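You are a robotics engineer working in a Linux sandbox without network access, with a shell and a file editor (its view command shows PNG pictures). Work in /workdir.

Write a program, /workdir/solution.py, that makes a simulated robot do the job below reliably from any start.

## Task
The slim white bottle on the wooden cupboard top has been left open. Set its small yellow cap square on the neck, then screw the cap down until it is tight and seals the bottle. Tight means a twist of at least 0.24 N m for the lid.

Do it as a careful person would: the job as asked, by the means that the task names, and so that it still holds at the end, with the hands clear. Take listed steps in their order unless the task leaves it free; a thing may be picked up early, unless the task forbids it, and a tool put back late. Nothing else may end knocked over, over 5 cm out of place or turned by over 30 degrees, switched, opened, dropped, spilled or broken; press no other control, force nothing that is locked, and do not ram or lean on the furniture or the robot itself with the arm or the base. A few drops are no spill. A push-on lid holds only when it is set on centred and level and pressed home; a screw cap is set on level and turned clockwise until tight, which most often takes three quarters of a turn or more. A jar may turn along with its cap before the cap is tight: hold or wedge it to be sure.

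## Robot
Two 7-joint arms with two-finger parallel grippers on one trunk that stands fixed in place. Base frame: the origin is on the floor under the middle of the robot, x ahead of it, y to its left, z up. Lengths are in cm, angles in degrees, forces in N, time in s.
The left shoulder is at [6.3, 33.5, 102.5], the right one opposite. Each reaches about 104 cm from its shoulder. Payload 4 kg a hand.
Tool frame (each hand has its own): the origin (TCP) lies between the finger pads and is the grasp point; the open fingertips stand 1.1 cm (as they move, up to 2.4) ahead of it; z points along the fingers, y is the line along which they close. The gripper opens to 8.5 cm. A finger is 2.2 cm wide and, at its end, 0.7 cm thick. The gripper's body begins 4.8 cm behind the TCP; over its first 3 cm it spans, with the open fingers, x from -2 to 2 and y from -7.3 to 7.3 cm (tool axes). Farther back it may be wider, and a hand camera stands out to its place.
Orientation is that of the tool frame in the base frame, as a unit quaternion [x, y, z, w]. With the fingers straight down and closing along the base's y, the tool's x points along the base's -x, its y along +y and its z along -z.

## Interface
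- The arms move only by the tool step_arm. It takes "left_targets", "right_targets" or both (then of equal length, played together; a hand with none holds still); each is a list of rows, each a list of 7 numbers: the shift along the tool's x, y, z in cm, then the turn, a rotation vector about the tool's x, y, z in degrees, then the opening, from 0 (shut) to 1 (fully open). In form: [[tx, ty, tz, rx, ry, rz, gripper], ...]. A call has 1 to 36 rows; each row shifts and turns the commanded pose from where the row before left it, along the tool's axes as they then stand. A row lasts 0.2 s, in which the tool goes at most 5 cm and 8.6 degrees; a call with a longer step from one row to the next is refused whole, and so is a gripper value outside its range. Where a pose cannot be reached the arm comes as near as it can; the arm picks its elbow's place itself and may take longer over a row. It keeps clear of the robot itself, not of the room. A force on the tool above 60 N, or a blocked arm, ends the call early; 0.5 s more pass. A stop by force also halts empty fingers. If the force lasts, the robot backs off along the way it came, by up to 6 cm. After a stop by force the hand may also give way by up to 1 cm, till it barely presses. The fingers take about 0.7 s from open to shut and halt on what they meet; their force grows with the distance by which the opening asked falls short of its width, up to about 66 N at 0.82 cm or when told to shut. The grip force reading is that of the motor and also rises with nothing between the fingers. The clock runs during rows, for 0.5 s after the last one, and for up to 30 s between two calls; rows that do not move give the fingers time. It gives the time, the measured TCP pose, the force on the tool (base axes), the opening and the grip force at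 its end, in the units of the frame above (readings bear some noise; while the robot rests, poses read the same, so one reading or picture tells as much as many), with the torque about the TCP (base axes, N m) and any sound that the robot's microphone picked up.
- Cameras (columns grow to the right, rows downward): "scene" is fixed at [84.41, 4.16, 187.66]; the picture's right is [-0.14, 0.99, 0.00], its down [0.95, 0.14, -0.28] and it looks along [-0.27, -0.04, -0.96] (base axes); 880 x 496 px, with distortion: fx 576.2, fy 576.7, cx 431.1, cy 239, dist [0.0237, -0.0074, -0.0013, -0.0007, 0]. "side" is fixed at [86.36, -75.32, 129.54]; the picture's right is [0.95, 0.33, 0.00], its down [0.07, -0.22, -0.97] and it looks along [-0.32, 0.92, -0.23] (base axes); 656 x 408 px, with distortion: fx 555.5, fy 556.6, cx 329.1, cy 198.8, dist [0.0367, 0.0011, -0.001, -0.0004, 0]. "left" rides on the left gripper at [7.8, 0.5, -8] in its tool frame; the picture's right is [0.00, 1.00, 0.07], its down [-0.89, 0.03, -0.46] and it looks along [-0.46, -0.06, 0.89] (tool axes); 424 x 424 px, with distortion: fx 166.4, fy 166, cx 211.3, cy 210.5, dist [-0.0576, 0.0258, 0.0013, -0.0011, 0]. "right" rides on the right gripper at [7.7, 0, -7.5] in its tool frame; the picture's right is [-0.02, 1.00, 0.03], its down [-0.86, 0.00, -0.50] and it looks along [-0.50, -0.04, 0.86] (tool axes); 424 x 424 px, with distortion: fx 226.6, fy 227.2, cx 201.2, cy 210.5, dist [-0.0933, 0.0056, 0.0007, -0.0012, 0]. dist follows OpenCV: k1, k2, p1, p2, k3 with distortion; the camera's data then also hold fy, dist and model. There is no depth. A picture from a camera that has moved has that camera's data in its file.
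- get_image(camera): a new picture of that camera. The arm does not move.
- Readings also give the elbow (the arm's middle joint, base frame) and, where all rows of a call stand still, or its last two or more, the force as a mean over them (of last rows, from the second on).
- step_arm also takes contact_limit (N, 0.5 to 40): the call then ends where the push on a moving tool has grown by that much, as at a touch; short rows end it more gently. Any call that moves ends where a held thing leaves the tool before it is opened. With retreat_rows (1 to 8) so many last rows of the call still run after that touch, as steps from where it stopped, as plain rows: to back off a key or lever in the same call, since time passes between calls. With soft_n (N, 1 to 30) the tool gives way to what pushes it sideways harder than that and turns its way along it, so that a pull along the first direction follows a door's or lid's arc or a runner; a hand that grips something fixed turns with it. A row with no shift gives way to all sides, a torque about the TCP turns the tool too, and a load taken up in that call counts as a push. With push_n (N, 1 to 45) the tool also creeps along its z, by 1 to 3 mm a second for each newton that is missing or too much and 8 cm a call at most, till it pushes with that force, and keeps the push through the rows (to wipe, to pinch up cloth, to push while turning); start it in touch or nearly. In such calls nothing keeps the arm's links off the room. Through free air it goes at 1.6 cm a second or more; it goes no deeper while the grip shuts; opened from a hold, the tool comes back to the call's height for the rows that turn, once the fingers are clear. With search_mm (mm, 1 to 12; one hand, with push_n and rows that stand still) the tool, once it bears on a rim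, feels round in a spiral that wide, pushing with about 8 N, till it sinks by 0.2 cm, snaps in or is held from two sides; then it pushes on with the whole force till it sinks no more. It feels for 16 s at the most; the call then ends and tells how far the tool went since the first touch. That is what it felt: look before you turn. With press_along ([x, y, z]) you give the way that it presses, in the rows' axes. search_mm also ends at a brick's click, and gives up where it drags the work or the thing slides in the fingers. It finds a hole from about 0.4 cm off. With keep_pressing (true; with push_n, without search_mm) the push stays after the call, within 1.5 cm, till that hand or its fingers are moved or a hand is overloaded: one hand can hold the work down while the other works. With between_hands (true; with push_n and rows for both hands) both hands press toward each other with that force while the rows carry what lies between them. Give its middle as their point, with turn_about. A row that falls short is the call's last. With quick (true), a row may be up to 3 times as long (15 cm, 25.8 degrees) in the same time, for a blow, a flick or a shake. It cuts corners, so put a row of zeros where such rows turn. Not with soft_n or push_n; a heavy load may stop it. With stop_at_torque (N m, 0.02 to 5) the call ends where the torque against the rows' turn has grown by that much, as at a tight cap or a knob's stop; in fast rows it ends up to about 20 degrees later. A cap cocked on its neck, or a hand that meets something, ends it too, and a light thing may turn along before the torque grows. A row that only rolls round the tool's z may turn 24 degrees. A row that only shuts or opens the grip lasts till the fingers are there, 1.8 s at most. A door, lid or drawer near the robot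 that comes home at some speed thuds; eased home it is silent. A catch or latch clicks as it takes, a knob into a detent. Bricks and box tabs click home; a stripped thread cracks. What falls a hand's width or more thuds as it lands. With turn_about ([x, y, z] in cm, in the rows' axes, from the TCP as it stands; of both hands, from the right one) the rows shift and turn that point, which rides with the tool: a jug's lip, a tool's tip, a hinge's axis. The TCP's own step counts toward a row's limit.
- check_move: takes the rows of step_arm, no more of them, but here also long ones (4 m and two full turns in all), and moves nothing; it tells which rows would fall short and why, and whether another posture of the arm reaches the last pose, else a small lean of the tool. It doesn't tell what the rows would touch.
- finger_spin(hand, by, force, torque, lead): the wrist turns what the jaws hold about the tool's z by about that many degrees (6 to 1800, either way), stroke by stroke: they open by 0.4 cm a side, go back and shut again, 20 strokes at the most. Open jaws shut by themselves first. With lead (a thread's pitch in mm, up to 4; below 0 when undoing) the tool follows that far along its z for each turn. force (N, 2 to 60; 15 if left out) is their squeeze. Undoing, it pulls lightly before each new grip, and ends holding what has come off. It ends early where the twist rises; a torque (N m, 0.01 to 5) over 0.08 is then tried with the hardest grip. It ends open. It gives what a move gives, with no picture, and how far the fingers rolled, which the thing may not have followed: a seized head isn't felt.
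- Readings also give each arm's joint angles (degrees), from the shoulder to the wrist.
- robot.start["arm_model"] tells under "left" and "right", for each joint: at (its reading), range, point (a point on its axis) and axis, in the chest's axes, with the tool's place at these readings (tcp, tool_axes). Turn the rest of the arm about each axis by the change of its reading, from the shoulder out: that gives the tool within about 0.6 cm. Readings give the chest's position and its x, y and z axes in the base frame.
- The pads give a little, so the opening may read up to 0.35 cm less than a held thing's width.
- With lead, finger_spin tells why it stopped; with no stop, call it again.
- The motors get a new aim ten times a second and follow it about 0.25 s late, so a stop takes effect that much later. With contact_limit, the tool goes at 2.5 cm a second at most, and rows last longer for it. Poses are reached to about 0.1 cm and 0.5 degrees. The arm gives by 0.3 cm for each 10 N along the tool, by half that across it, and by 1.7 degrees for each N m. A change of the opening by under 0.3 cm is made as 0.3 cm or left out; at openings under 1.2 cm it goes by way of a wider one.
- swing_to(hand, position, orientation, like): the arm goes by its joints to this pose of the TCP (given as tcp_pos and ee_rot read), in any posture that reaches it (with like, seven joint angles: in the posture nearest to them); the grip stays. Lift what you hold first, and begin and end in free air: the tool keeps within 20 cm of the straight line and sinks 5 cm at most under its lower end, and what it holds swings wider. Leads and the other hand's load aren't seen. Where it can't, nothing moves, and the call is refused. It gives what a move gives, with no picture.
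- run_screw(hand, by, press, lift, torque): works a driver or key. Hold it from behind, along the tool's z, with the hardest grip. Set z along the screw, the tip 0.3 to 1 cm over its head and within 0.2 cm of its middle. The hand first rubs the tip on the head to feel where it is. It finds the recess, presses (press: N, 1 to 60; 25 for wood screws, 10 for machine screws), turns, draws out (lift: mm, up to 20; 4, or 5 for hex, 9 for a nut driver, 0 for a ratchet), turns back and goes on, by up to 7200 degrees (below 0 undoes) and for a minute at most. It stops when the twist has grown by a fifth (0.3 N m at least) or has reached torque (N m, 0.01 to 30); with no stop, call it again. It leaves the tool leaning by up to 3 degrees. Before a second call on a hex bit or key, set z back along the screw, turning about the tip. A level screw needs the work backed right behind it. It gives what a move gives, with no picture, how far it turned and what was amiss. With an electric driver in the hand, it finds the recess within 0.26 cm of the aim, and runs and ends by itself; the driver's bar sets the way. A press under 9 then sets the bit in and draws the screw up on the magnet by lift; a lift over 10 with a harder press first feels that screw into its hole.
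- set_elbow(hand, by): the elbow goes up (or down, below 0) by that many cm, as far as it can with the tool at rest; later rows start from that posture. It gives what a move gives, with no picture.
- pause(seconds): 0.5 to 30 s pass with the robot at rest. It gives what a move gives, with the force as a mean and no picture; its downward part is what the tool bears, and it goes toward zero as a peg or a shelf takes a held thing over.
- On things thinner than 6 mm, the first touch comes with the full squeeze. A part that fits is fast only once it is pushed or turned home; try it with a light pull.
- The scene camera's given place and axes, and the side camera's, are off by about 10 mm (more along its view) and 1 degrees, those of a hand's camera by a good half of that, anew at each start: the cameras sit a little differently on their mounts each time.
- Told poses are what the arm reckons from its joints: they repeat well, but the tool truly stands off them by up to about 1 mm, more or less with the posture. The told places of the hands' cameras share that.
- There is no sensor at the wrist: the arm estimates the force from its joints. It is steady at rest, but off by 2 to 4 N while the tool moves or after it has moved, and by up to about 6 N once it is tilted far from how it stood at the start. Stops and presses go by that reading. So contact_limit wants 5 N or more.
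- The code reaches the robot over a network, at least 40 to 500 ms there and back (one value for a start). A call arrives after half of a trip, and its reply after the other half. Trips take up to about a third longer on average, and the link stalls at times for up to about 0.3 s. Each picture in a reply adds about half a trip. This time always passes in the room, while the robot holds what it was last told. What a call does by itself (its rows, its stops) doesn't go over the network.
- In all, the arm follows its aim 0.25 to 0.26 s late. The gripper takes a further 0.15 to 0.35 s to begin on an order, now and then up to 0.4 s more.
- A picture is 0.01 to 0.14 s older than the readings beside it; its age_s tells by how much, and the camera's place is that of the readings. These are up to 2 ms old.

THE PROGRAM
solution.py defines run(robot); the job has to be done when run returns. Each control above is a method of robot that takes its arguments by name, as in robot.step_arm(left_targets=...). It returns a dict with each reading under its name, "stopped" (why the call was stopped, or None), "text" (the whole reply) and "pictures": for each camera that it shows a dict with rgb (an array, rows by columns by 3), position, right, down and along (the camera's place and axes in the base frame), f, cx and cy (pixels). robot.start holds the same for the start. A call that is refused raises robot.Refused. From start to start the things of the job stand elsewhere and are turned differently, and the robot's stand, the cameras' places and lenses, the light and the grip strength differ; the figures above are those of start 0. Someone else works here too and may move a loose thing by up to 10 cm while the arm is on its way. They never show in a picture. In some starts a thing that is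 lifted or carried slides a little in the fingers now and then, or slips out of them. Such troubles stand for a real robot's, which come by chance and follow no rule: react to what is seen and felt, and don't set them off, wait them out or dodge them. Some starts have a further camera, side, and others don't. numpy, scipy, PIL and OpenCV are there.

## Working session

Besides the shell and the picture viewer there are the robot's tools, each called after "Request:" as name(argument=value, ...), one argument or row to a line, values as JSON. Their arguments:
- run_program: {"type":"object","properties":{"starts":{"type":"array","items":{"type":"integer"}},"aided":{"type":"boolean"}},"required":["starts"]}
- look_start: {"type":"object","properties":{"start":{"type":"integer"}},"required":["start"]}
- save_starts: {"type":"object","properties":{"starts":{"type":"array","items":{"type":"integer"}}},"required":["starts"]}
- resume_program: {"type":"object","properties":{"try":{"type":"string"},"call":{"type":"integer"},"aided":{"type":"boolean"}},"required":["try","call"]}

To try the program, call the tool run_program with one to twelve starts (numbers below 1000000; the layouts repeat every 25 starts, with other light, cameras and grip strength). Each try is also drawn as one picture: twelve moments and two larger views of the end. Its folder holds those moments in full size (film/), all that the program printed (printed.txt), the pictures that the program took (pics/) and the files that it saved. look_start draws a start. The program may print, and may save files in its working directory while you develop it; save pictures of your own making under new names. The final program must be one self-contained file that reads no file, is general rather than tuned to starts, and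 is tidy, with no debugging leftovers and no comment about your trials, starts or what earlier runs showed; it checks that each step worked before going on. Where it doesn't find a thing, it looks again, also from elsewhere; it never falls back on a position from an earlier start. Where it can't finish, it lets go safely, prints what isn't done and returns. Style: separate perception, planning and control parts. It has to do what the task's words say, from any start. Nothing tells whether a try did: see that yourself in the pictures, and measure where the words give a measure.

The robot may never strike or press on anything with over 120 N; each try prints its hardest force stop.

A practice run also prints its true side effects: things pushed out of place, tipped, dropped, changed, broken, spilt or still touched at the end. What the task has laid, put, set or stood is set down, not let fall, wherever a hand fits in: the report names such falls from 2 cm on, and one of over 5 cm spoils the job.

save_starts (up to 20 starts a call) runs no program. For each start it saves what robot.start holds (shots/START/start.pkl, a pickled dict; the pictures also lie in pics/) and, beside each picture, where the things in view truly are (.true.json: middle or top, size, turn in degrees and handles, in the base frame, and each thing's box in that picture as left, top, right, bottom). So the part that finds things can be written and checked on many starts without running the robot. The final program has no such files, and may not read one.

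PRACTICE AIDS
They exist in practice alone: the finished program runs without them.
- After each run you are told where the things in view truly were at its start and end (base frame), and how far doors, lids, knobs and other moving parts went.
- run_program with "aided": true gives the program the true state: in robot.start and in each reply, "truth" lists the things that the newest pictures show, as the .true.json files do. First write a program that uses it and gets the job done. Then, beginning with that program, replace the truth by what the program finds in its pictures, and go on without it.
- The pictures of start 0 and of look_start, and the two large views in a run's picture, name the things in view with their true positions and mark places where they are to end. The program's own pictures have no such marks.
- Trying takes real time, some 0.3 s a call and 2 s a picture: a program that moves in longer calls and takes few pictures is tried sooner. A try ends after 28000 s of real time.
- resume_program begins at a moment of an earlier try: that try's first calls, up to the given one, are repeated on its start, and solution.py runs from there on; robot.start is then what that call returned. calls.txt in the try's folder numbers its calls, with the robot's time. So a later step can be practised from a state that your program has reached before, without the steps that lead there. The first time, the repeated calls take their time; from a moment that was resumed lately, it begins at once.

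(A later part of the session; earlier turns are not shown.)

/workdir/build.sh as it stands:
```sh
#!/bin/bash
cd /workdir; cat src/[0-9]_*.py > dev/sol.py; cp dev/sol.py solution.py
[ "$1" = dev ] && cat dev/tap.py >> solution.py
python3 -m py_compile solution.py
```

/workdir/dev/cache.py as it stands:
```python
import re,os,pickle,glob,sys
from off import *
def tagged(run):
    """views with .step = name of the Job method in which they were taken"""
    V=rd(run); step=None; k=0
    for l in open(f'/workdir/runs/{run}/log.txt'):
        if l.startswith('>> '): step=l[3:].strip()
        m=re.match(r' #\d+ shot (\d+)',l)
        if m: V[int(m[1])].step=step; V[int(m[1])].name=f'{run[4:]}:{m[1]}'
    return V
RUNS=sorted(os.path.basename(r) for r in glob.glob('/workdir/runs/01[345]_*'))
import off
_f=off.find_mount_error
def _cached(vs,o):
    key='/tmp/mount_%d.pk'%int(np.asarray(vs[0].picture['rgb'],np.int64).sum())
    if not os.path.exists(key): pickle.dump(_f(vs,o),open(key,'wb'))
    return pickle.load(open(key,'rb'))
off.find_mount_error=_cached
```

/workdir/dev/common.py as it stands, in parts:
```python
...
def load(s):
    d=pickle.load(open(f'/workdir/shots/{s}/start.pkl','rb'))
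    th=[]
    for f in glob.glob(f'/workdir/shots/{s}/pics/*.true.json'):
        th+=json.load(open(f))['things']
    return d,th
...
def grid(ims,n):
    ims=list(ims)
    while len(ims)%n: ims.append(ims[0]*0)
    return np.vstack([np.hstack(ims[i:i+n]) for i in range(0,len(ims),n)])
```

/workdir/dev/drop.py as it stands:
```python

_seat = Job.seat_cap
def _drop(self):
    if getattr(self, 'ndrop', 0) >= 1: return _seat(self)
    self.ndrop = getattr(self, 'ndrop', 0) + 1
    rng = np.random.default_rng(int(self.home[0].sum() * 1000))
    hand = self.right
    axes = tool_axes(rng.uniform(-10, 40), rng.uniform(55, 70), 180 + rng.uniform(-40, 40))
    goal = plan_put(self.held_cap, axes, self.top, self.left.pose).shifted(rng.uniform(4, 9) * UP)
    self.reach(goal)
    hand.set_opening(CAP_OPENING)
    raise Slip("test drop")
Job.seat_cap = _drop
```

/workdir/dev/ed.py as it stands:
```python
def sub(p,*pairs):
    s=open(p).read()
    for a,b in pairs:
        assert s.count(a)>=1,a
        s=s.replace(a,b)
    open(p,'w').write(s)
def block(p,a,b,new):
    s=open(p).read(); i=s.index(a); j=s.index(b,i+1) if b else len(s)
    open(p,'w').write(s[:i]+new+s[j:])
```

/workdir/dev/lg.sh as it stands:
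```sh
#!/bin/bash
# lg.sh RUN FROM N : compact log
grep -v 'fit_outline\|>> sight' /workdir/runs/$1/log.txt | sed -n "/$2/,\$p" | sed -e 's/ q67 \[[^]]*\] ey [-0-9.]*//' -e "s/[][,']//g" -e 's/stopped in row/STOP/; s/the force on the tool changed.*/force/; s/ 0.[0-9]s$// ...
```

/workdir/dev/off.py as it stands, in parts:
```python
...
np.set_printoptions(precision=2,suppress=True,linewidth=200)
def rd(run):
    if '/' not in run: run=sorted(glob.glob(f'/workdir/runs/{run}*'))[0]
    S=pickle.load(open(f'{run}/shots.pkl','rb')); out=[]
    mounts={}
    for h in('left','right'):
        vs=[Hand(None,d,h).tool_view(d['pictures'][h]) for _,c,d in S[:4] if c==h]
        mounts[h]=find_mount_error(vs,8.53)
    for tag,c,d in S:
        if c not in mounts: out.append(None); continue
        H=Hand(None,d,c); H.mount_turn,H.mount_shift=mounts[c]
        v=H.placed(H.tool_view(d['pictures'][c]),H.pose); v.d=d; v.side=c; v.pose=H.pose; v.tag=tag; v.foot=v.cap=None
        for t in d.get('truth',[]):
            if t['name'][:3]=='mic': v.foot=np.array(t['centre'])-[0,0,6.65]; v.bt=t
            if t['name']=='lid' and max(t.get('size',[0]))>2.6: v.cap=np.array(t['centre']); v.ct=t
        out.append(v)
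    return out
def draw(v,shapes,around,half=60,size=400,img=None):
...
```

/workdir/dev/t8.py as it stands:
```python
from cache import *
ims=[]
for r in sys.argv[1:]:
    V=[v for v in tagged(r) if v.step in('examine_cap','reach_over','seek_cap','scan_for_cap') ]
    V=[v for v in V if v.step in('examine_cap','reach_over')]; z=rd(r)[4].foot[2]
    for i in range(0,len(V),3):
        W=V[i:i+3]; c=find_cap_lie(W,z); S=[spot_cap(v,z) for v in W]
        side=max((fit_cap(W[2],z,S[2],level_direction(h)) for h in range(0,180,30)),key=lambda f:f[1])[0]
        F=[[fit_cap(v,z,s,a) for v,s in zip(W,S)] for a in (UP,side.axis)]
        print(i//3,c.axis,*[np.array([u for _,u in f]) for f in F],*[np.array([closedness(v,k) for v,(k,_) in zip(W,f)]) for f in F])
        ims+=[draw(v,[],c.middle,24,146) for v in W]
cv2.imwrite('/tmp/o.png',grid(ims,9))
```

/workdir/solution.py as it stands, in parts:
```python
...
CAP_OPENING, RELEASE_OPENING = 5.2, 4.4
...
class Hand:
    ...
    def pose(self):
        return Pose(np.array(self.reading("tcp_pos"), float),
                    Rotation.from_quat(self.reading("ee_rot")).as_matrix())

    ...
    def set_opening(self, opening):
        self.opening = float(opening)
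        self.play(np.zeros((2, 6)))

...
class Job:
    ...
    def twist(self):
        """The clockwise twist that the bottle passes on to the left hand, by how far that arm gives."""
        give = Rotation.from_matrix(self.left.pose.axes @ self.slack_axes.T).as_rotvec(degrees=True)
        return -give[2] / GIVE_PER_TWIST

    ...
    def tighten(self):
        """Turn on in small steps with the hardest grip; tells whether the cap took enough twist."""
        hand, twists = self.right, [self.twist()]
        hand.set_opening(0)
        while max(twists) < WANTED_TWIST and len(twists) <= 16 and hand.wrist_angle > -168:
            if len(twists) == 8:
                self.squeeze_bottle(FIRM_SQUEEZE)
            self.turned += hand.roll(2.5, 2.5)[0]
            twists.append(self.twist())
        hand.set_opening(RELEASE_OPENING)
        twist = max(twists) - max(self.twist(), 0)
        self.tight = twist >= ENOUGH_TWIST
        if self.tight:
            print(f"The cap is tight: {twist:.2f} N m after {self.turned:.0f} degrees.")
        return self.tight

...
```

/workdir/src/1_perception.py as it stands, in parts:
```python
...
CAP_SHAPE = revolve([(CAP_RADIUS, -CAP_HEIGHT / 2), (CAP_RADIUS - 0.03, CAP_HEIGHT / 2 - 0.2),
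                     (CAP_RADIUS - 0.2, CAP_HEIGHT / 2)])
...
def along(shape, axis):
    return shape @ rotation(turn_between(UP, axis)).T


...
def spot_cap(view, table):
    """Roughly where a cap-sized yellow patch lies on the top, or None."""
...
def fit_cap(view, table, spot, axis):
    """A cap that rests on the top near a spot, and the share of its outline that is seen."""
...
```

```bash
cd /workdir; sed -i "s/Hand(None,d,h).tool_view(d\['pictures'\]\[h\])/Hand(Fake(d),d,h).tool_view()/; s/H=Hand(None,d,c)/H=Hand(Fake(d),d,c)/; s/H.tool_view(d\['pictures'\]\[c\])/H.tool_view()/; s/^def rd(run):/class Fake:\n    def __init__(s,d): s.d=d\n    def get_image(s,camera): return s.d\ndef rd(run):/" dev/off.py; sed -i "s/'reach_over'/'reach_over','reach'/g" dev/t8.py; for s in 23 24 19; do echo; echo == $s; dev/lg.sh 023_start$s 'screw_cap' 400 | sed '/return_bottle/,$d' | awk '/^>>/{printf "\n%s:",$2} /^ #.* R /{s=""; if($0~/STOP/)s="S"; if($(NF-1)=="tw")printf " %s%s",s,$NF; else if(s!="") printf " S"} /^ #.* L /{printf " [L %s %s]",$12,$13}' ; grep -A1 pinch_cap runs/023_start$s/log.txt | tail -1 | cut -c1-100; done; cd dev; python3 t8.py 018_start10
```

```text
== 23

screw_cap:
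grip_seated_cap:
pinch_cap: -0.11 -0.02 -0.07 -0.05 -0.00 -0.05 -0.02 -0.02 0.04 S
tighten: 0.53
grip_seated_cap:
pinch_cap: S
tighten: 0.51
grip_seated_cap:
pinch_cap: S
tighten: 0.62
grip_seated_cap:
pinch_cap: S
tighten: 0.53
grip_seated_cap:
pinch_cap: S
tighten: 0.62
grip_seated_cap:
pinch_cap: S
tighten: 0.55
grip_seated_cap:
pinch_cap: S
tighten: 0.60
grip_seated_cap:
pinch_cap: S
tighten: 0.83 0.45
clear_right_hand:
reach: #144 R 234.3 [59.88, -2.47, 105.72] F [1.3, 2.7, -0.7] w 2.73 31.8 q67 [105.5, 125.4] ey -23.29

== 24

screw_cap:
grip_seated_cap:
pinch_cap: 0.07 0.02 -0.00 0.02 -0.00 -0.02 -0.00 0.03 0.13 S
tighten: 0.64
grip_seated_cap:
pinch_cap: S
tighten: 0.73
grip_seated_cap:
pinch_cap: S
tighten: 0.60
grip_seated_cap:
pinch_cap: S
tighten: 0.66
grip_seated_cap:
pinch_cap: S
tighten: 0.67
grip_seated_cap:
pinch_cap: S
tighten: 0.70
grip_seated_cap:
pinch_cap: S
tighten: 0.43
grip_seated_cap:
pinch_cap: S
tighten: 0.75
grip_seated_cap:
pinch_cap: S
tighten: 0.62
grip_seated_cap:
pinch_cap: S
tighten: 0.66
grip_seated_cap:
pinch_cap: S
tighten: 0.71
grip_seated_cap:
pinch_cap: S
tighten: 0.60
grip_seated_cap:
pinch_cap: S
tighten: 0.52
grip_seated_cap:
pinch_cap: S
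tighten: 0.41
grip_seated_cap:
pinch_cap: S
tighten: 0.58
grip_seated_cap:
pinch_cap: S
tighten: 0.54
grip_seated_cap:
pinch_cap: S
tighten: 0.45
grip_seated_cap:
pinch_cap: S
tighten: 0.65
grip_seated_cap:
pinch_cap: S
tighten: 0.61
grip_seated_cap:
pinch_cap: S
tighten: 0.45
grip_seated_cap:
pinch_cap: S
tighten: 0.72
grip_seated_cap:
pinch_cap: S
tighten: 0.72
grip_seated_cap:
pinch_cap: S
tighten: 1.12 0.48
clear_right_hand:
reach: #291 R 448.3 [59.98, -4.27, 105.91] F [-1.1, 0.2, 0.2] w 2.76 86.9 q67 [103.0, 110.8] ey -24.39

== 19

screw_cap:
grip_seated_cap:
pinch_cap: -0.04 -0.04 0.00 0.03 -0.03 -0.04 -0.03 -0.03 0.07 S
tighten: 0.56
grip_seated_cap:
pinch_cap: S
tighten: 0.49
grip_seated_cap:
pinch_cap: S
tighten: 0.39
grip_seated_cap:
pinch_cap: S
tighten: 0.67
grip_seated_cap:
pinch_cap: S
tighten: 0.60
grip_seated_cap:
pinch_cap: S
tighten: 0.62
grip_seated_cap:
pinch_cap: S
tighten: 0.41
grip_seated_cap:
pinch_cap: S
tighten: 0.49
grip_seated_cap:
pinch_cap: S
tighten: 0.60
grip_seated_cap:
pinch_cap: S
tighten: 0.62
grip_seated_cap:
pinch_cap: S
tighten: 0.60
grip_seated_cap:
pinch_cap: S
tighten: 0.56
grip_seated_cap:
pinch_cap: S
tighten: 0.48
clear_right_hand:
reach: #203 R 280.0 [62.25, -8.96, 106.71] F [0.5, 1.8, -0.5] w 2.76 35.7 q67 [105.4, 127.1] ey -26.91
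0 [0. 0. 1.] [1.   1.   0.95] [0.91 0.59 0.59] [0.19 0.22 0.25] [-0.15 -0.06 -0.  ]
1 [-0.98 -0.19  0.  ] [0.96 0.72 0.64] [0.99 0.96 0.97] [0.14 0.21 0.13] [0.18 0.1  0.04]
2 [-0. -0. -1.] [0.95 0.86 0.89] [0.99 0.93 0.79] [ 0.12 -0.2  -0.24] [-0.16  0.03  0.07]
3 [-1.    0.09 -0.  ] [0.96 0.91 0.86] [1.   0.93 0.82] [ 0.13 -0.2  -0.17] [-0.12  0.02  0.07]
4 [-0. -0. -1.] [0.94 0.85 0.79] [0.89 0.79 0.61] [-0.02 -0.22 -0.25] [ 0.07  0.09 -0.  ]
5 [ 1.    0.07 -0.  ] [0.72 0.71 0.54] [0.89 0.99 1.  ] [0.22 0.24 0.04] [-0.02  0.03 -0.05]
6 [-0. -0. -1.] [0.85 0.85 0.78] [0.7  0.7  0.61] [-0.2  -0.23 -0.25] [-0.02 -0.01 -0.  ]
7 [-1.  -0.1  0. ] [0.75 0.71 0.51] [0.94 0.97 1.  ] [0.21 0.24 0.21] [ 0.11  0.03 -0.05]
8 [-0. -0. -1.] [0.93 0.81 0.88] [0.89 0.66 0.68] [-0.18 -0.22 -0.25] [0.03 0.07 0.  ]
9 [-0. -0. -1.] [0.89 0.86 0.9 ] [0.66 0.64 0.56] [-0.2  -0.22 -0.25] [-0.05  0.07 -0.  ]
10 [-0.99 -0.12  0.  ] [0.79 0.71 0.51] [1.   0.95 1.  ] [0.22 0.21 0.25] [ 0.06  0.03 -0.05]
```

```bash
cd /workdir/dev; cat > /tmp/e.py <<'E'
from ed import *
H,P,L,C=[f'/workdir/src/{n}.py' for n in ('0_head','1_perception','2_planning','3_control')]
sub(C,('''        """Turn on in small steps with the hardest grip; tells whether the cap took enough twist."""
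        hand, twists = self.right, [self.twist()]
        hand.set_opening(0)
''','''        """Ease off, then turn in small steps with the hardest grip; tells whether the cap is tight."""
        hand, twists = self.right, [0.0]
        hand.set_opening(RELEASE_OPENING)
        self.slack_axes = self.left.pose.axes
        hand.set_opening(0)
'''))
E
PYTHONPATH=. python3 /tmp/e.py; cd ..; ./build.sh dev; cat dev/drop.py >> solution.py
cat > dev/tw.sh <<'E'
#!/bin/bash
for r in /workdir/runs/$1*; do echo -n "${r##*/} "; /workdir/dev/lg.sh ${r##*/} 'screw_cap' 4000 | sed '/return_bottle/,$d' | awk '/^>> (screw_cap|tighten|take_cap_off|squeeze|grip_seated)/{printf " %s:",substr($2,1,5)} /^ #.* R /{s=""; if($0~/STOP/)s="S"; if($(NF-1)=="tw")printf " %s%s",s,$NF; else if(s!="") printf " S"}' | sed 's/0\././g'; echo; done
E
chmod +x dev/tw.sh
```

```text
(no output)
```

Request:
run_program(
  starts=[25,27,29,31],
)

```text
start 25: the program ran to its end; ended at 284 s after 166 calls; force stops 0; side effects: nail remover/cap on the floor; picture: runs/024_start25/film.png
truly, at the start (base frame, cm): micellar water bottle middle [87.6, -4.3, 97.8], turned -103.0 degrees; teaspoon middle [65.6, -31.9, 91.8], turned 155.0 degrees; mug middle [65.2, -46.8, 95.9], turned -147.0 degrees; lid middle [75.5, -13.3, 92.0], turned 133.0 degrees
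truly, at the end (base frame, cm): micellar water bottle middle [63.1, 12.7, 97.8], turned -115.0 degrees; scent diffuser mist key middle [82.5, 28.4, 94.8], slid to -0.0 (shut 0.0, open 0.2); scent diffuser lid middle [90.6, 31.5, 103.9], turned to -0.0 degrees (shut 0.0, open 80.0); lid middle [95.9, 4.4, 98.6], turned -135.0 degrees; lid middle [97.3, 10.2, 98.6], turned -130.0 degrees; scent diffuser middle [88.9, 31.5, 96.3], turned -89.0 degrees; oil dropper bottle middle [95.9, 4.4, 95.1], turned -135.0 degrees; oil dropper bottle middle [97.3, 10.2, 95.1], turned -130.0 degrees; teaspoon middle [65.6, -31.9, 91.8], turned 155.0 degrees
truly, parts that move: scent diffuser mist key slides from 0 (shut) to 2 (open) mm: -0 at the start, -0 to -0 on the way, -0 at the end; scent diffuser lid turns from 0 (shut) to 80 (open) degrees: -0 at the start, -0 to -0 on the way, -0 at the end
Trying again: test drop
Trying again: a held thing left the fingers
Trying again: a held thing left the fingers
Not done: the cap is not on the bottle (the cap is nowhere to be seen on the top).

start 27: the program ran to its end; ended at 348 s after 185 calls; force stops 0; side effects: none; picture: runs/024_start27/film.png
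truly, at the start (base frame, cm): micellar water bottle middle [67.0, 5.4, 97.3], turned 44.0 degrees; teaspoon middle [66.4, -25.9, 91.3], turned 172.0 degrees; mug middle [68.0, -35.2, 95.4], turned -40.0 degrees
truly, at the end (base frame, cm): micellar water bottle middle [67.0, 5.4, 97.3], turned 44.0 degrees; lid middle [67.0, 5.4, 103.4], turned 134.0 degrees; lid middle [78.3, 17.6, 98.1], turned -78.0 degrees; lid middle [77.4, 24.4, 98.1], turned -121.0 degrees; oil dropper bottle middle [78.3, 17.6, 94.6], turned -78.0 degrees; oil dropper bottle middle [77.4, 24.4, 94.6], turned -121.0 degrees; scent diffuser mist key middle [77.7, 37.2, 94.3], slid to -0.0 (shut 0.0, open 0.2); scent diffuser lid middle [85.7, 40.6, 103.4], turned to -0.0 degrees (shut 0.0, open 80.0); scent diffuser middle [83.9, 40.5, 95.8], turned -87.0 degrees; teaspoon middle [66.3, -26.1, 91.3], turned 171.0 degrees; mug middle [68.0, -35.2, 95.4], turned -40.0 degrees; mint tea box middle [98.4, 11.2, 145.6], turned -92.0 degrees; camomile box middle [97.4, 22.9, 145.6], turned -90.0 degrees
truly, parts that move: scent diffuser mist key slides from 0 (shut) to 2 (open) mm: -0 at the start, -0 to -0 on the way, -0 at the end; scent diffuser lid turns from 0 (shut) to 80 (open) degrees: -0 at the start, -0 to -0 on the way, -0 at the end
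Trying again: test drop
Trying again: the right hand fell short of its goal
The cap is tight: 0.66 N m after 274 degrees.
Done: the bottle stands closed in its place.

start 29: the program ran to its end; ended at 164 s after 89 calls; force stops 0; side effects: nail remover/cap on the floor; picture: runs/024_start29/film.png
truly, at the start (base frame, cm): micellar water bottle middle [71.8, -2.4, 98.2], turned -174.0 degrees; mug middle [64.3, -42.1, 96.3], turned -53.0 degrees
truly, at the end (base frame, cm): micellar water bottle middle [62.0, -6.1, 98.2], turned 174.0 degrees; lid middle [90.1, 17.7, 99.0], turned -31.0 degrees; lid middle [91.1, 10.9, 99.0], turned -113.0 degrees; scent diffuser mist key middle [83.1, 30.7, 95.3], slid to -0.0 (shut 0.0, open 0.2); oil dropper bottle middle [90.1, 17.7, 95.6], turned -31.0 degrees; oil dropper bottle middle [91.1, 10.9, 95.6], turned -113.0 degrees; scent diffuser lid middle [91.2, 33.9, 104.4], turned to -0.0 degrees (shut 0.0, open 80.0); scent diffuser middle [89.4, 33.9, 96.8], turned -89.0 degrees; teaspoon middle [71.3, -28.8, 92.3], turned -178.0 degrees
truly, parts that move: scent diffuser mist key slides from 0 (shut) to 2 (open) mm: -0 at the start, -0 to -0 on the way, -0 at the end; scent diffuser lid turns from 0 (shut) to 80 (open) degrees: -0 at the start, -0 to -0 on the way, -0 at the end
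Trying again: test drop
Not done: the cap is not on the bottle (the cap is nowhere to be seen on the top).

start 31: the program ran to its end; ended at 154 s after 86 calls; force stops 0; side effects: none; picture: runs/024_start31/film.png
truly, at the start (base frame, cm): micellar water bottle middle [89.9, -15.8, 97.3], turned 10.0 degrees; teaspoon middle [59.2, -30.1, 91.4], turned 158.0 degrees; mug middle [60.4, -45.7, 95.4], turned -98.0 degrees
truly, at the end (base frame, cm): micellar water bottle middle [62.1, -5.1, 97.3], turned -4.0 degrees; scent diffuser mist key middle [84.3, 28.2, 94.4], slid to -0.0 (shut 0.0, open 0.2); scent diffuser lid middle [92.7, 30.7, 103.5], turned to -0.0 degrees (shut 0.0, open 80.0); lid middle [68.3, -16.0, 91.6], turned 85.0 degrees; scent diffuser middle [90.9, 30.8, 95.9], turned -93.0 degrees; lid middle [99.1, 9.4, 98.1], turned -57.0 degrees; lid middle [98.3, 3.8, 98.1], turned -77.0 degrees; teaspoon middle [59.2, -30.1, 91.4], turned 158.0 degrees; oil dropper bottle middle [99.1, 9.4, 94.7], turned -57.0 degrees; oil dropper bottle middle [98.3, 3.8, 94.7], turned -77.0 degrees
truly, parts that move: scent diffuser mist key slides from 0 (shut) to 2 (open) mm: -0 at the start, -0 to -0 on the way, -0 at the end; scent diffuser lid turns from 0 (shut) to 80 (open) degrees: -0 at the start, -0 to -0 on the way, -0 at the end
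Trying again: the right hand fell short of its goal
Not done: the cap is not on the bottle (the cap is nowhere to be seen on the top).
```

```bash
cd /workdir; dev/lg.sh 024_start31 'pinch_cap' 40; echo; echo ======; dev/lg.sh 024_start27 'pinch_cap' 500 | grep -B14 -A3 -m1 'fell short'; dev/tw.sh 024
```

```text
>> pinch_cap
 #53 R 93.6 73.37 -13.84 93.56 F 0.6 0.8 0.8 w 2.71 20.1
>> make_room
  = plan_stand 62.05 -5.07 90.65
  = plan_put Pose( 55.56 -12.07  92.99 hd 35 lean 64)
>> reach
 #54 R 102.8 36.28 -25.71 109.54 F -0.8 1.9 1.5 w 2.71 19.4 right hand out of reach approached as far as the arm can: row 36 (row 36: joint 4 at its e
 #55 R 103.6 37.1 -25.24 109.28 F 0.0 1.4 2.2 w 2.71 20.0 right hand out of reach approached as far as the arm can: row 1 (row 1: joint 4 at its end (
 #56 R 104.7 38.58 -24.35 108.67 F -1.8 0.5 1.5 w 2.71 19.8 right hand out of reach approached as far as the arm can: row 1 (row 1: joint 4 at its end
 #57 R 106.5 40.83 -22.84 107.45 F -0.9 1.3 -0.9 w 2.71 19.9 right hand out of reach approached as far as the arm can: row 2 (row 2: joint 4 at its en
  ! reach Setback(the right hand fell short of its goal)
>> clear_right_hand
>> put_cap_down
  = plan_put Pose( 54.51 -12.16  92.72 hd 37 lean 72)
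>> carry_cap
  = plan_carry_height 96.29
>> reach
 #58 R 107.6 41.11 -22.74 107.29 F -0.6 1.2 -0.1 w 2.71 19.7 right hand out of reach approached as far as the arm can: row 2 (row 2: joint 4 at its en
 #59 R 108.5 41.82 -22.36 106.89 F -0.5 0.5 0.3 w 2.71 20.3 right hand out of reach approached as far as the arm can: row 1 (row 1: joint 4 at its end
 #60 R 109.3 42.57 -21.92 106.45 F -0.1 0.0 2.0 w 2.71 19.6 right hand out of reach approached as far as the arm can: row 1 (row 1: joint 4 at its end
  ! reach Setback(the right hand fell short of its goal)
  ! carry_cap Setback(the right hand fell short of its goal)
  ! put_cap_down Setback(the right hand fell short of its goal)
  ! clear_right_hand Setback(the right hand fell short of its goal)
  ! close_bottle Setback(the right hand fell short of its goal)
>> close_bottle
>> fetch_cap
>> seek_cap
>> scan_for_cap
 #61 R 114.7 49.96 -11.98 127.92 F -2.8 -1.7 0.0 w 2.71 19.6
 #62 shot 19 right
  = spot_cap None
 #63 R 117.2 54.98 -32.05 126.14 F -0.9 0.6 1.5 w 2.71 19.9
 #64 shot 20 right
  = spot_cap None
 #65 R 119.9 59.97 -7.95 121.87 F -2.4 -1.7 0.0 w 2.71 19.9
 #66 shot 21 right
  = spot_cap None
  = scan_for_cap False

======
  = spot_cap  59.6  -11.    91.78
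  = find_cap Cap( 60.93 -11.    91.58 0. 0. 1.)
 #117 R 214.8 60.35 -11.05 93.45 F -0.3 -1.3 0.1 w 5.24 0.1
>> pinch_cap
 #118 R 216.9 60.35 -11.04 93.46 F -0.3 -1.3 0.1 w 2.72 38.1
>> make_room
  = plan_stand 58.02  1.89 90.6 
>> seat_cap
>> carry_cap
  = plan_carry_height 108.68
>> reach
 #119 R 220.3 56.98 -0.32 108.72 F -2.7 -0.9 -0.2 w 2.72 37.8 right hand out of reach approached as far as the arm can: row 11 (row 11: joint 7 at its
 #120 R 221.1 56.98 -0.33 108.75 F -2.6 -0.9 -0.2 w 2.72 37.9 right hand out of reach approached as far as the arm can: row 1 (row 1: joint 7 at its e
 #121 R 221.9 56.98 -0.33 108.74 F -2.6 -0.9 -0.2 w 2.72 37.8 right hand out of reach approached as far as the arm can: row 1 (row 1: joint 7 at its e
  ! reach Setback(the right hand fell short of its goal)
  ! carry_cap Setback(the right hand fell short of its goal)
  ! seat_cap Setback(the right hand fell short of its goal)
>> clear_right_hand
024_start25 
024_start27  screw: grip_: .04 .04 -.02 -.04 -.02 -.06 .04 -.02 .09 S tight: .66 -.09
024_start29 
024_start31 
```

```bash
cd /workdir; dev/lg.sh 024_start25 'pinch_cap' 500 | grep -v 'shot\|spot_cap\|closedness\|>> reach\|scan_for' | cut -c1-110 | head -130
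```

```text
>> pinch_cap
 #52 R 86.2 74.72 -13.28 94.05 F 0.7 0.4 0.3 w 2.73 25.8
>> make_room
  = plan_stand 61.   -4.08 91.14
  = plan_put Pose( 58.3  -16.4   93.56 hd 13 lean 59)
 #53 R 95.2 42.07 -20.22 108.1 F -0.3 -1.1 2.1 w 2.73 25.7
 #54 R 98.2 58.3 -16.42 98.15 F 0.6 0.6 1.9 w 2.73 25.2
 #55 R 99.6 58.3 -16.41 98.17 F 0.8 0.4 2.2 w 5.25 0.0
>> clear_right_hand
 #56 R 100.5 58.3 -16.41 98.16 F 0.8 0.5 2.1 w 5.25 0.1
 #57 R 109.1 49.98 -11.94 128.02 F 0.1 -1.2 0.6 w 5.25 0.2
  ! close_bottle Slip(test drop)
>> close_bottle
>> fetch_cap
>> seek_cap
 #58 R 110.1 50.08 -12.06 128.02 F 0.3 0.3 0.6 w 5.25 0.0
>> make_room
  = plan_stand 61.   -4.08 91.14
>> examine_cap
  = plan_pinch Pose( 52.7  -15.85  94.05 hd 5 lean 20)
 #60 R 112.8 47.13 -16.24 109.17 F -0.2 0.0 2.5 w 5.25 0.1
 #62 R 114.6 47.15 -16.21 109.16 F 0.2 -0.7 2.1 w 5.25 0.0
 #64 R 116.7 47.19 -16.29 109.19 F 0.7 0.9 0.7 w 5.25 0.1
 #66 R 120.0 47.12 -16.21 109.2 F 1.5 1.1 1.5 w 5.25 0.0
  = find_cap_lie Cap( 53.42 -15.73  92.17 0. 0. 1.)
>> make_room
  = plan_stand 61.   -4.08 91.14
  = plan_pinch Pose( 52.85 -15.78  94.05 hd 5 lean 20)
>> take_cap
 #67 R 121.7 47.14 -16.27 109.22 F 1.6 1.1 1.2 w 5.25 0.0
 #68 R 124.2 49.53 -16.12 103.22 F 1.8 -1.4 1.0 w 5.25 0.1
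  = find_cap Cap( 53.22 -15.79  92.17 0. 0. 1.)
 #70 R 125.8 51.52 -15.95 97.27 F -0.2 0.3 1.7 w 5.25 0.0
  = find_cap Cap( 53.23 -15.77  92.17 0. 0. 1.)
 #72 R 127.8 52.64 -15.82 94.68 F -0.2 1.4 2.5 w 5.25 0.1
 #73 R 132.1 52.62 -15.76 93.47 F 0.6 1.3 0.8 w 5.25 0.4 STOP 19  force
 #74 R 133.2 52.75 -15.86 94.03 F 1.6 0.3 -0.9 w 5.25 0.1
  = find_cap Cap( 53.23 -15.79  92.19 0. 0. 1.)
 #76 R 134.3 52.62 -15.84 94.03 F 1.6 -0.1 -0.1 w 5.25 0.0
>> pinch_cap
 #77 R 135.9 52.62 -15.84 94.03 F 1.6 0.0 0.0 w 2.73 29.0
>> make_room
  = plan_stand 61.   -4.08 91.14
>> seat_cap
>> carry_cap
  = plan_carry_height 109.29
 #78 R 138.9 57.91 -6.31 109.28 F -0.5 -0.4 -0.1 w 2.73 25.3 right hand out of reach approached as far as the 
 #79 R 139.6 58.01 -6.25 109.3 F -0.3 -0.4 -0.6 w 2.73 24.7 right hand out of reach approached as far as the a
 #80 R 140.4 58.13 -6.26 109.29 F -0.1 0.1 0.1 w 2.73 25.7 right hand out of reach approached as far as the ar
  ! reach Setback(the right hand fell short of its goal)
  ! carry_cap Setback(the right hand fell short of its goal)
  ! seat_cap Setback(the right hand fell short of its goal)
>> clear_right_hand
>> put_cap_down
  = plan_put Pose( 68.39 -16.95  94.03 hd -4 lean 20)
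>> carry_cap
  = plan_carry_height 109.29
 #81 R 143.2 68.37 -16.92 95.32 F 0.4 -0.1 1.0 w 2.25 0.1 STOP 11  the held thing left the tool; the commanded
  ! reach Slip(a held thing left the fingers)
  ! carry_cap Slip(a held thing left the fingers)
  ! put_cap_down Slip(a held thing left the fingers)
  ! clear_right_hand Slip(a held thing left the fingers)
  ! close_bottle Slip(a held thing left the fingers)
>> close_bottle
>> fetch_cap
>> seek_cap
 #82 R 146.5 49.98 -12.13 128.13 F 0.2 -1.3 1.4 w 2.28 0.0
>> make_room
  = plan_stand 61.   -4.08 91.14
>> examine_cap
  = plan_pinch Pose( 66.3  -16.6   94.07 hd 0 lean 20)
 #84 R 149.4 60.79 -16.64 109.17 F 0.1 0.1 1.8 w 2.28 0.0
 #86 R 151.5 60.81 -16.76 109.23 F -0.5 -0.6 1.3 w 2.28 0.1
 #88 R 153.6 60.75 -16.62 109.21 F 1.0 -0.6 1.1 w 2.28 0.1
 #90 R 157.1 60.77 -16.64 109.21 F 0.8 0.5 1.4 w 2.28 0.1
  = find_cap_lie Cap( 67.12 -16.87  92.69 -0.68 -0.74 -0.  )
>> make_room
  = plan_stand 63.   13.   91.29
 #91 R 159.0 57.77 -16.64 117.32 F 0.9 0.5 1.4 w 2.28 0.0
>> carry_bottle
 #92 L 160.3 61.02 -4.0 99.37 F 0.3 -1.8 -2.6 w 4.41 41.2
  = plan_route (63.   13.   91.14)
 #93 L 167.9 62.91 12.98 99.26 F 1.7 -0.9 -2.0 w 4.41 41.4
 #94 L 170.2 63.0 12.97 98.66 F 0.5 -1.2 2.5 w 4.41 41.3
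>> regrip_bottle
 #95 L 172.7 62.99 12.96 98.66 F 0.7 -1.3 -0.2 w 8.52 0.1
  = fit_bottle 62.99 12.91 91.14
>> grip_bottle
 #97 L 173.8 62.99 12.96 98.45 F 0.9 -1.7 -0.7 w 8.52 0.0
 #98 L 174.8 63.01 12.85 98.67 F 0.7 -1.0 -1.1 w 8.52 0.0
>> squeeze_bottle
 #99 L 176.8 63.01 12.87 98.64 F 0.5 -1.9 -1.4 w 4.47 21.9
 #100 L 178.2 63.0 12.88 98.65 F 0.4 -1.7 -1.5 w 4.41 41.6
  = plan_pinch Pose( 67.12 -16.87  93.83 hd -133 lean 0)
>> take_cap
 #101 R 179.5 57.8 -16.66 117.27 F 0.8 0.5 1.5 w 5.28 0.1
 #102 R 184.1 67.05 -16.8 103.13 F 1.5 -0.1 0.6 w 5.28 0.0
  = find_cap Cap( 66.98 -16.92  92.54 -0.67 -0.75  0.  )
 #104 R 185.4 66.97 -16.92 97.16 F 0.7 -0.3 -0.1 w 5.28 0.1
  = find_cap Cap( 66.94 -16.97  92.54 -0.68 -0.74  0.  )
 #106 R 187.4 66.99 -17.03 94.43 F 1.6 -0.1 1.6 w 5.28 0.1
 #107 R 191.6 66.94 -16.99 93.2 F 0.5 -0.1 2.1 w 5.28 0.2 STOP 18  force
 #108 R 192.7 66.96 -17.01 93.79 F 1.0 0.3 0.2 w 5.28 0.0
  = find_cap Cap( 66.91 -17.02  92.53 -0.68 -0.74  0.  )
 #110 R 193.8 66.95 -16.98 93.82 F -0.1 0.2 0.4 w 5.28 0.0
>> pinch_cap
 #111 R 195.6 66.95 -16.98 93.82 F -0.2 0.2 0.4 w 2.73 28.9
>> put_cap_down
  = plan_put Pose( 69.06 -19.    93.82 hd 5 lean 0)
>> carry_cap
  = plan_carry_height 96.63
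 #112 R 198.4 69.01 -19.0 95.19 F 0.5 -1.1 0.8 w 2.73 24.8
 #113 R 201.1 69.16 -18.99 93.82 F 0.7 -1.1 1.3 w 2.73 25.0 STOP 11  force
 #114 R 202.5 69.16 -18.97 93.82 F 0.8 -0.7 0.8 w 3.33 0.0
>> clear_right_hand
 #115 R 203.8 69.16 -18.97 93.82 F 0.7 -0.7 0.8 w 5.19 0.1
 #116 R 211.3 49.95 -12.02 128.0 F 0.4 0.0 1.1 w 5.25 0.0
>> seek_cap
 #117 R 212.2 49.97 -12.03 127.98 F 0.4 -0.1 1.1 w 5.25 0.0
>> make_room
  = plan_stand 62.99 12.91 91.14
>> examine_cap
  = plan_pinch Pose( 68.8  -19.    93.82 hd 5 lean 0)
 #119 R 215.5 68.73 -19.08 109.05 F -0.7 -0.5 0.5 w 5.25 0.0
 #121 R 217.8 68.78 -19.1 109.16 F 0.7 -0.4 0.3 w 5.25 0.0
 #123 R 219.9 68.78 -19.22 109.1 F 0.6 -0.5 2.5 w 5.25 0.0
 #125 R 223.6 68.77 -19.13 109.06 F 0.7 0.7 0.4 w 5.25 0.1
  = find_cap_lie Cap( 69.24 -18.77  92.53 -1.   -0.08 -0.  )
>> make_room
```

```bash
cd /workdir; grep ' #7[78] \| #5[3457] ' runs/024_start25/log.txt | cut -c1-260; grep ' #11[89] ' runs/024_start27/log.txt | cut -c1-260; dev/lg.sh 024_start25 '#125' 500 | grep -v 'shot\|spot_cap\|>> reach\|scan_for' | cut -c1-130 | head -40; grep 'closedness\|find_cap_lie' runs/024_start25/log.txt | tr '\n' ' '; python3 - <<'E'
import pickle
for r in ('024_start25','024_start27'):
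  S=pickle.load(open(f'/workdir/runs/{r}/shots.pkl','rb'))
  print()
  for t,c,d in S:
    if c=='right' and d['right_tcp_pos'][2]>127: print(t,d['right_tcp_pos'],d['right_joint angles'],d['right_elbow'])
import pickle
d=pickle.load(open('/workdir/shots/0/start.pkl','rb')); print([j['range'] for j in d['arm_model']['right']['joints']] if 'joints' in d['arm_model']['right'] else d['arm_model']['right'])
E
cat dev/kin.py
```

```text
 #53 R 95.2 [42.07, -20.22, 108.1] F [-0.3, -1.1, 2.1] w 2.73 25.7 q67 [-3.6, -62.2] ey -31.5
 #54 R 98.2 [58.3, -16.42, 98.15] F [0.6, 0.6, 1.9] w 2.73 25.2 q67 [-36.8, -69.9] ey -13.27
 #55 R 99.6 [58.3, -16.41, 98.17] F [0.8, 0.4, 2.2] w 5.25 0.0 q67 [-36.8, -69.9] ey -13.27
 #57 R 109.1 [49.98, -11.94, 128.02] F [0.1, -1.2, 0.6] w 5.25 0.2 q67 [104.6, 133.7] ey -36.59
 #77 R 135.9 [52.62, -15.84, 94.03] F [1.6, 0.0, 0.0] w 2.73 29.0 q67 [75.7, 102.6] ey -47.4
 #78 R 138.9 [57.91, -6.31, 109.28] F [-0.5, -0.4, -0.1] w 2.73 25.3 q67 [95.9, 110.7] ey -34.3 right hand out of reach, approached as far as the arm can: row 12 (row 12: joint 1 at its end (1 is at the shoulder); short by 0.8
 #118 R 216.9 [60.35, -11.04, 93.46] F [-0.3, -1.3, 0.1] w 2.72 38.1 q67 [84.7, -144.1] ey 2.69
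 #119 R 220.3 [56.98, -0.32, 108.72] F [-2.7, -0.9, -0.2] w 2.72 37.8 q67 [112.6, -175.4] ey 2.59 right hand out of reach, approached as far as the arm can: row 11 (row 11: joint 7 at its end (1 is at the shoulder); short by 2.3

 #125 R 223.6 68.77 -19.13 109.06 F 0.7 0.7 0.4 w 5.25 0.1
  = closedness -0.07
  = closedness -0.03
  = closedness 0.04
  = find_cap_lie Cap( 69.24 -18.77  92.53 -1.   -0.08 -0.  )
>> make_room
  = plan_stand 62.99 12.91 91.14
  = plan_pinch Pose( 68.57 -18.82  93.84 hd 4 lean 34)
>> take_cap
 #126 R 225.1 68.76 -19.1 109.1 F 1.0 0.6 0.7 w 5.25 0.1
 #127 R 228.5 61.87 -19.3 103.1 F 1.2 -0.3 2.5 w 5.19 0.0
  = find_cap Cap( 68.8  -18.74  92.53 -1.    0.05  0.  )
 #129 R 230.0 65.44 -19.04 97.15 F 1.0 -0.3 1.3 w 5.25 0.1
  = find_cap Cap( 68.86 -18.75  92.53 -1.   -0.02  0.  )
 #131 R 232.1 67.44 -18.81 94.81 F -0.2 -0.7 1.5 w 5.19 0.1
 #132 R 236.3 67.48 -18.81 93.51 F 0.0 -0.1 3.6 w 5.19 0.1 STOP 18  force
 #133 R 237.5 67.46 -18.93 94.38 F -0.3 -0.1 2.8 w 5.25 0.1
  = find_cap Cap( 68.41 -18.8   92.76 -1.   -0.03  0.  )
 #135 R 238.6 67.07 -18.83 94.44 F 0.6 -1.3 3.0 w 5.25 0.0
>> pinch_cap
 #136 R 240.5 67.07 -18.87 94.43 F 1.2 -1.3 3.1 w 2.67 21.2
>> put_cap_down
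  = plan_put Pose( 62.52 -15.16  93.81 hd 5 lean 49)
>> carry_cap
  = plan_carry_height 109.36
 #137 R 244.7 57.1 -19.66 109.35 F 1.2 0.6 0.3 w 2.07 0.2 heard: thud thud STOP 15  the held thing left the tool; the commanded po
  ! reach Slip(a held thing left the fingers)
  ! carry_cap Slip(a held thing left the fingers)
  ! put_cap_down Slip(a held thing left the fingers)
  ! fetch_cap Slip(a held thing left the fingers)
>> clear_right_hand
 #138 R 245.9 57.09 -19.66 109.34 F 1.0 1.2 0.7 w 5.19 0.1 heard: thud thud thud
 #139 R 250.8 49.93 -11.98 127.96 F 0.7 -0.3 0.0 w 5.19 0.2
  ! close_bottle Slip(a held thing left the fingers)
>> close_bottle
>> fetch_cap
>> seek_cap
 #140 R 251.8 50.06 -11.99 128.04 F 0.5 0.1 0.3 w 5.19 0.2
 #142 R 254.0 55.0 -32.05 125.92 F 2.5 1.6 0.9 w 5.19 0.1
  = closedness 0.20 0.0s   = closedness 0.22 0.0s   = closedness 0.25 0.0s   = find_cap_lie Cap([ 75.58 -13.33  92.04] [0. 0. 1.]) 0.8s   = closedness 0.20 0.0s   = closedness 0.23 0.0s   = closedness 0.25 0.0s   = find_cap_lie Cap([ 53.42 -15.73  92.17] [0. 0. 1.]) 0.7s   = closedness -0.10 0.0s   = closedness 0.00 0.0s   = closedness -0.01 0.0s   = find_cap_lie Cap([ 67.12 -16.87  92.69] [-0.68 -0.74 -0.  ]) 0.6s   = closedness -0.07 0.0s   = closedness -0.03 0.0s   = closedness 0.04 0.0s   = find_cap_lie Cap([ 69.24 -18.77  92.53] [-1.   -0.08 -0.  ]) 0.6s 
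3 [50.01, -11.96, 128.06] [9.5, 14.2, -34.7, 53.8, 22.1, 93.9, 148.4] [15.9, -32.01, 143.4]
9 [50.03, -12.01, 127.99] [9.9, 14.3, -34.7, 53.7, 22.7, 94.3, 148.3] [15.99, -31.9, 143.28]
25 [50.1, -11.97, 127.96] [10.2, 14.6, -34.6, 53.3, 22.7, 94.6, 148.0] [16.2, -31.8, 143.32]
59 [50.08, -12.06, 128.02] [165.0, -27.0, 89.0, 56.2, 51.3, 104.6, 133.9] [24.19, -36.69, 140.3]
83 [49.98, -12.13, 128.13] [164.4, -27.0, 88.1, 56.5, 51.4, 104.6, 133.4] [24.21, -36.9, 140.28]
118 [49.97, -12.03, 127.98] [164.7, -27.8, 86.5, 56.8, 53.1, 105.3, 132.6] [24.69, -36.9, 140.01]
141 [50.06, -11.99, 128.04] [165.2, -28.2, 86.2, 56.5, 53.8, 105.8, 132.4] [24.91, -36.8, 139.89]
154 [50.06, -11.81, 128.15] [166.8, -28.2, 87.6, 55.2, 53.9, 106.5, 133.0] [25.0, -36.29, 139.91]

3 [50.04, -11.98, 127.99] [9.8, 14.1, -34.3, 54.0, 22.1, 93.7, 148.7] [15.89, -32.0, 143.4]
9 [50.01, -11.97, 127.95] [10.3, 14.5, -34.1, 53.4, 22.3, 94.5, 148.3] [16.11, -31.79, 143.3]
24 [50.01, -11.93, 128.01] [10.1, 13.8, -34.1, 54.4, 22.2, 93.4, 148.4] [15.71, -31.91, 143.4]
58 [49.97, -11.93, 128.0] [-109.1, -35.3, -70.5, 53.5, -51.2, 106.3, -168.1] [13.2, -9.21, 136.51]
91 [50.04, -11.97, 128.08] [-108.0, -32.6, -76.3, 53.3, -45.6, 103.4, -170.7] [12.18, -10.61, 137.62]
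128 [50.0, -12.0, 127.97] [-129.4, -13.3, -146.6, 54.3, -1.6, 91.2, 165.1] [11.0, -24.21, 143.42]
185 [50.04, -12.08, 127.89] [-131.0, -12.8, -149.5, 54.8, -0.3, 90.7, 164.4] [11.02, -24.61, 143.4]
{'at': [-33.82, 16.53, -70.55, 78.09, 15.67, 96.08, 145.69], 'range': [[-175.0, 175.0], [-126.0, 126.0], [-175.0, 175.0], [2.0, 145.0], [-175.0, 175.0], [-117.0, 117.0], [-175.0, 175.0]], 'point': [[6.0, -33.0, -12.84], [5.7, -33.45, 0.0], [10.32, -37.31, 20.17], [14.93, -40.14, 40.51], [31.7, -27.97, 42.87], [40.4, -22.03, 43.99], [40.38, -22.02, 27.24]], 'axis': [[0.0, 0.0, 1.0], [0.5566, 0.8308, 0.0], [-0.2364, 0.1584, -0.9587], [-0.5657, 0.7797, 0.2683], [-0.8218, -0.56, -0.1052], [-0.5631, 0.8264, -0.0004], [0.0003, 0.0007, 1.0]], 'slides': [False, False, False, False, False, False, False], 'tcp': [40.38, -22.03, 13.04], 'tool_axes': [[-1.0, 0.0007, 0.0003], [0.0007, 1.0, -0.0007], [-0.0003, -0.0007, -1.0]]}
import numpy as np
from scipy.spatial.transform import Rotation as Rot
def rot(a,t):
    x,y,z=a;K=np.array([[0,-z,y],[z,0,-x],[-y,x,0]]);return np.eye(3)+np.sin(t)*K+(1-np.cos(t))*K@K
class Kin:
    def __init__(s,start,h):
        m=start['arm_model'][h]; c=np.array(start['chest position']); A=np.array(start['chest axes']).T
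        s.at=np.radians(m['at']); s.lim=np.radians(m['range']); s.pt=c+np.array(m['point'])@A.T; s.ax=np.array(m['axis'])@A.T; s.ax/=np.linalg.norm(s.ax,axis=1)[:,None]
        s.tcp=c+A@m['tcp']; s.R=Rot.from_matrix(A@np.array(m['tool_axes']).T).as_matrix()
    def fk(s,q):
        R=np.eye(3);t=np.zeros(3);P=[];A=[]
        for i in range(7):
            P.append(R@s.pt[i]+t);A.append(R@s.ax[i])
            R=R@rot(s.ax[i],q[i]-s.at[i]); t=P[-1]-R@s.pt[i]
        return R@s.tcp+t,R@s.R,np.array(P),np.array(A)
    def ik(s,q,p,R,w=np.ones(7),n=20):
        q=q.copy()
        for _ in range(n):
            p0,R0,P,A=s.fk(q); e=np.r_[(p-p0)/100,Rot.from_matrix(R@R0.T).as_rotvec()]
            if np.abs(e).max()<1e-4: break
            J=np.vstack([np.cross(A,p0-P).T/100,A.T])*w
            q=np.clip(q+w*(J.T@np.linalg.solve(J@J.T+1e-4*np.eye(6),e)),s.lim[:,0],s.lim[:,1])
        return q,np.abs(e).max()
    def line(s,q,p,R,w=np.ones(7)):
        p0,R0,_,_=s.fk(q); rv=Rot.from_matrix(R0.T@R).as_rotvec(); n=int(max(np.linalg.norm(p-p0)/1.5,np.linalg.norm(rv)/.06))+1
        out=[]
        for i in range(1,n+1):
            q,e=s.ik(q,p0+(p-p0)*i/n,R0@Rot.from_rotvec(rv*i/n).as_matrix(),w); out.append((q,e))
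        return out
```

```bash
cd /workdir/dev; cat > t9.py <<'E'
from cache import *
r='024_start25'
V=[v for v in tagged(r) if 84<int(v.tag)<136 and v.side=='right' and v.step!='scan_for_cap']; z=91.14
ims=[]
for v in V:
    s=spot_cap(v,z); ax=np.array([-.68,-.74,0]) if int(v.tag)<112 else np.array([-1,0,0.])
    c,u=fit_cap(v,z,s,ax); print(v.tag,c.middle,c.axis,round(u,2))
    d=np.linalg.norm(v.position-c.middle)
    ims.append(draw(v,[(along(CAP_SHAPE,c.axis)+c.middle,(255,0,0))] if d<20 else [],c.middle,3.2*v.focal[0]/d,220))
cv2.imwrite('/tmp/o.png',grid(ims,6))
E
python3 t9.py
```

```text
85 [ 66.77 -16.96  92.54] [-0.7  -0.72  0.  ] 1.0
87 [ 67.05 -16.76  92.54] [-0.66 -0.75  0.  ] 1.0
89 [ 67.13 -16.87  92.54] [-0.68 -0.74  0.  ] 0.99
103 [ 66.98 -16.92  92.54] [-0.67 -0.75  0.  ] 0.79
105 [ 66.94 -16.96  92.54] [-0.68 -0.74  0.  ] 0.94
109 [ 66.91 -17.02  92.54] [-0.67 -0.75  0.  ] 0.82
120 [ 68.99 -18.76  92.54] [-1.   -0.05  0.  ] 1.0
122 [ 69.2  -18.67  92.54] [-1.   -0.09  0.  ] 0.99
124 [ 69.2  -18.75  92.54] [-1.   -0.07  0.  ] 1.0
128 [ 68.79 -18.75  92.54] [-1.    0.05  0.  ] 0.98
130 [ 68.85 -18.75  92.54] [-1.   -0.01  0.  ] 0.89
134 [ 68.88 -18.77  92.54] [-1.   -0.06  0.  ] 0.69
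```

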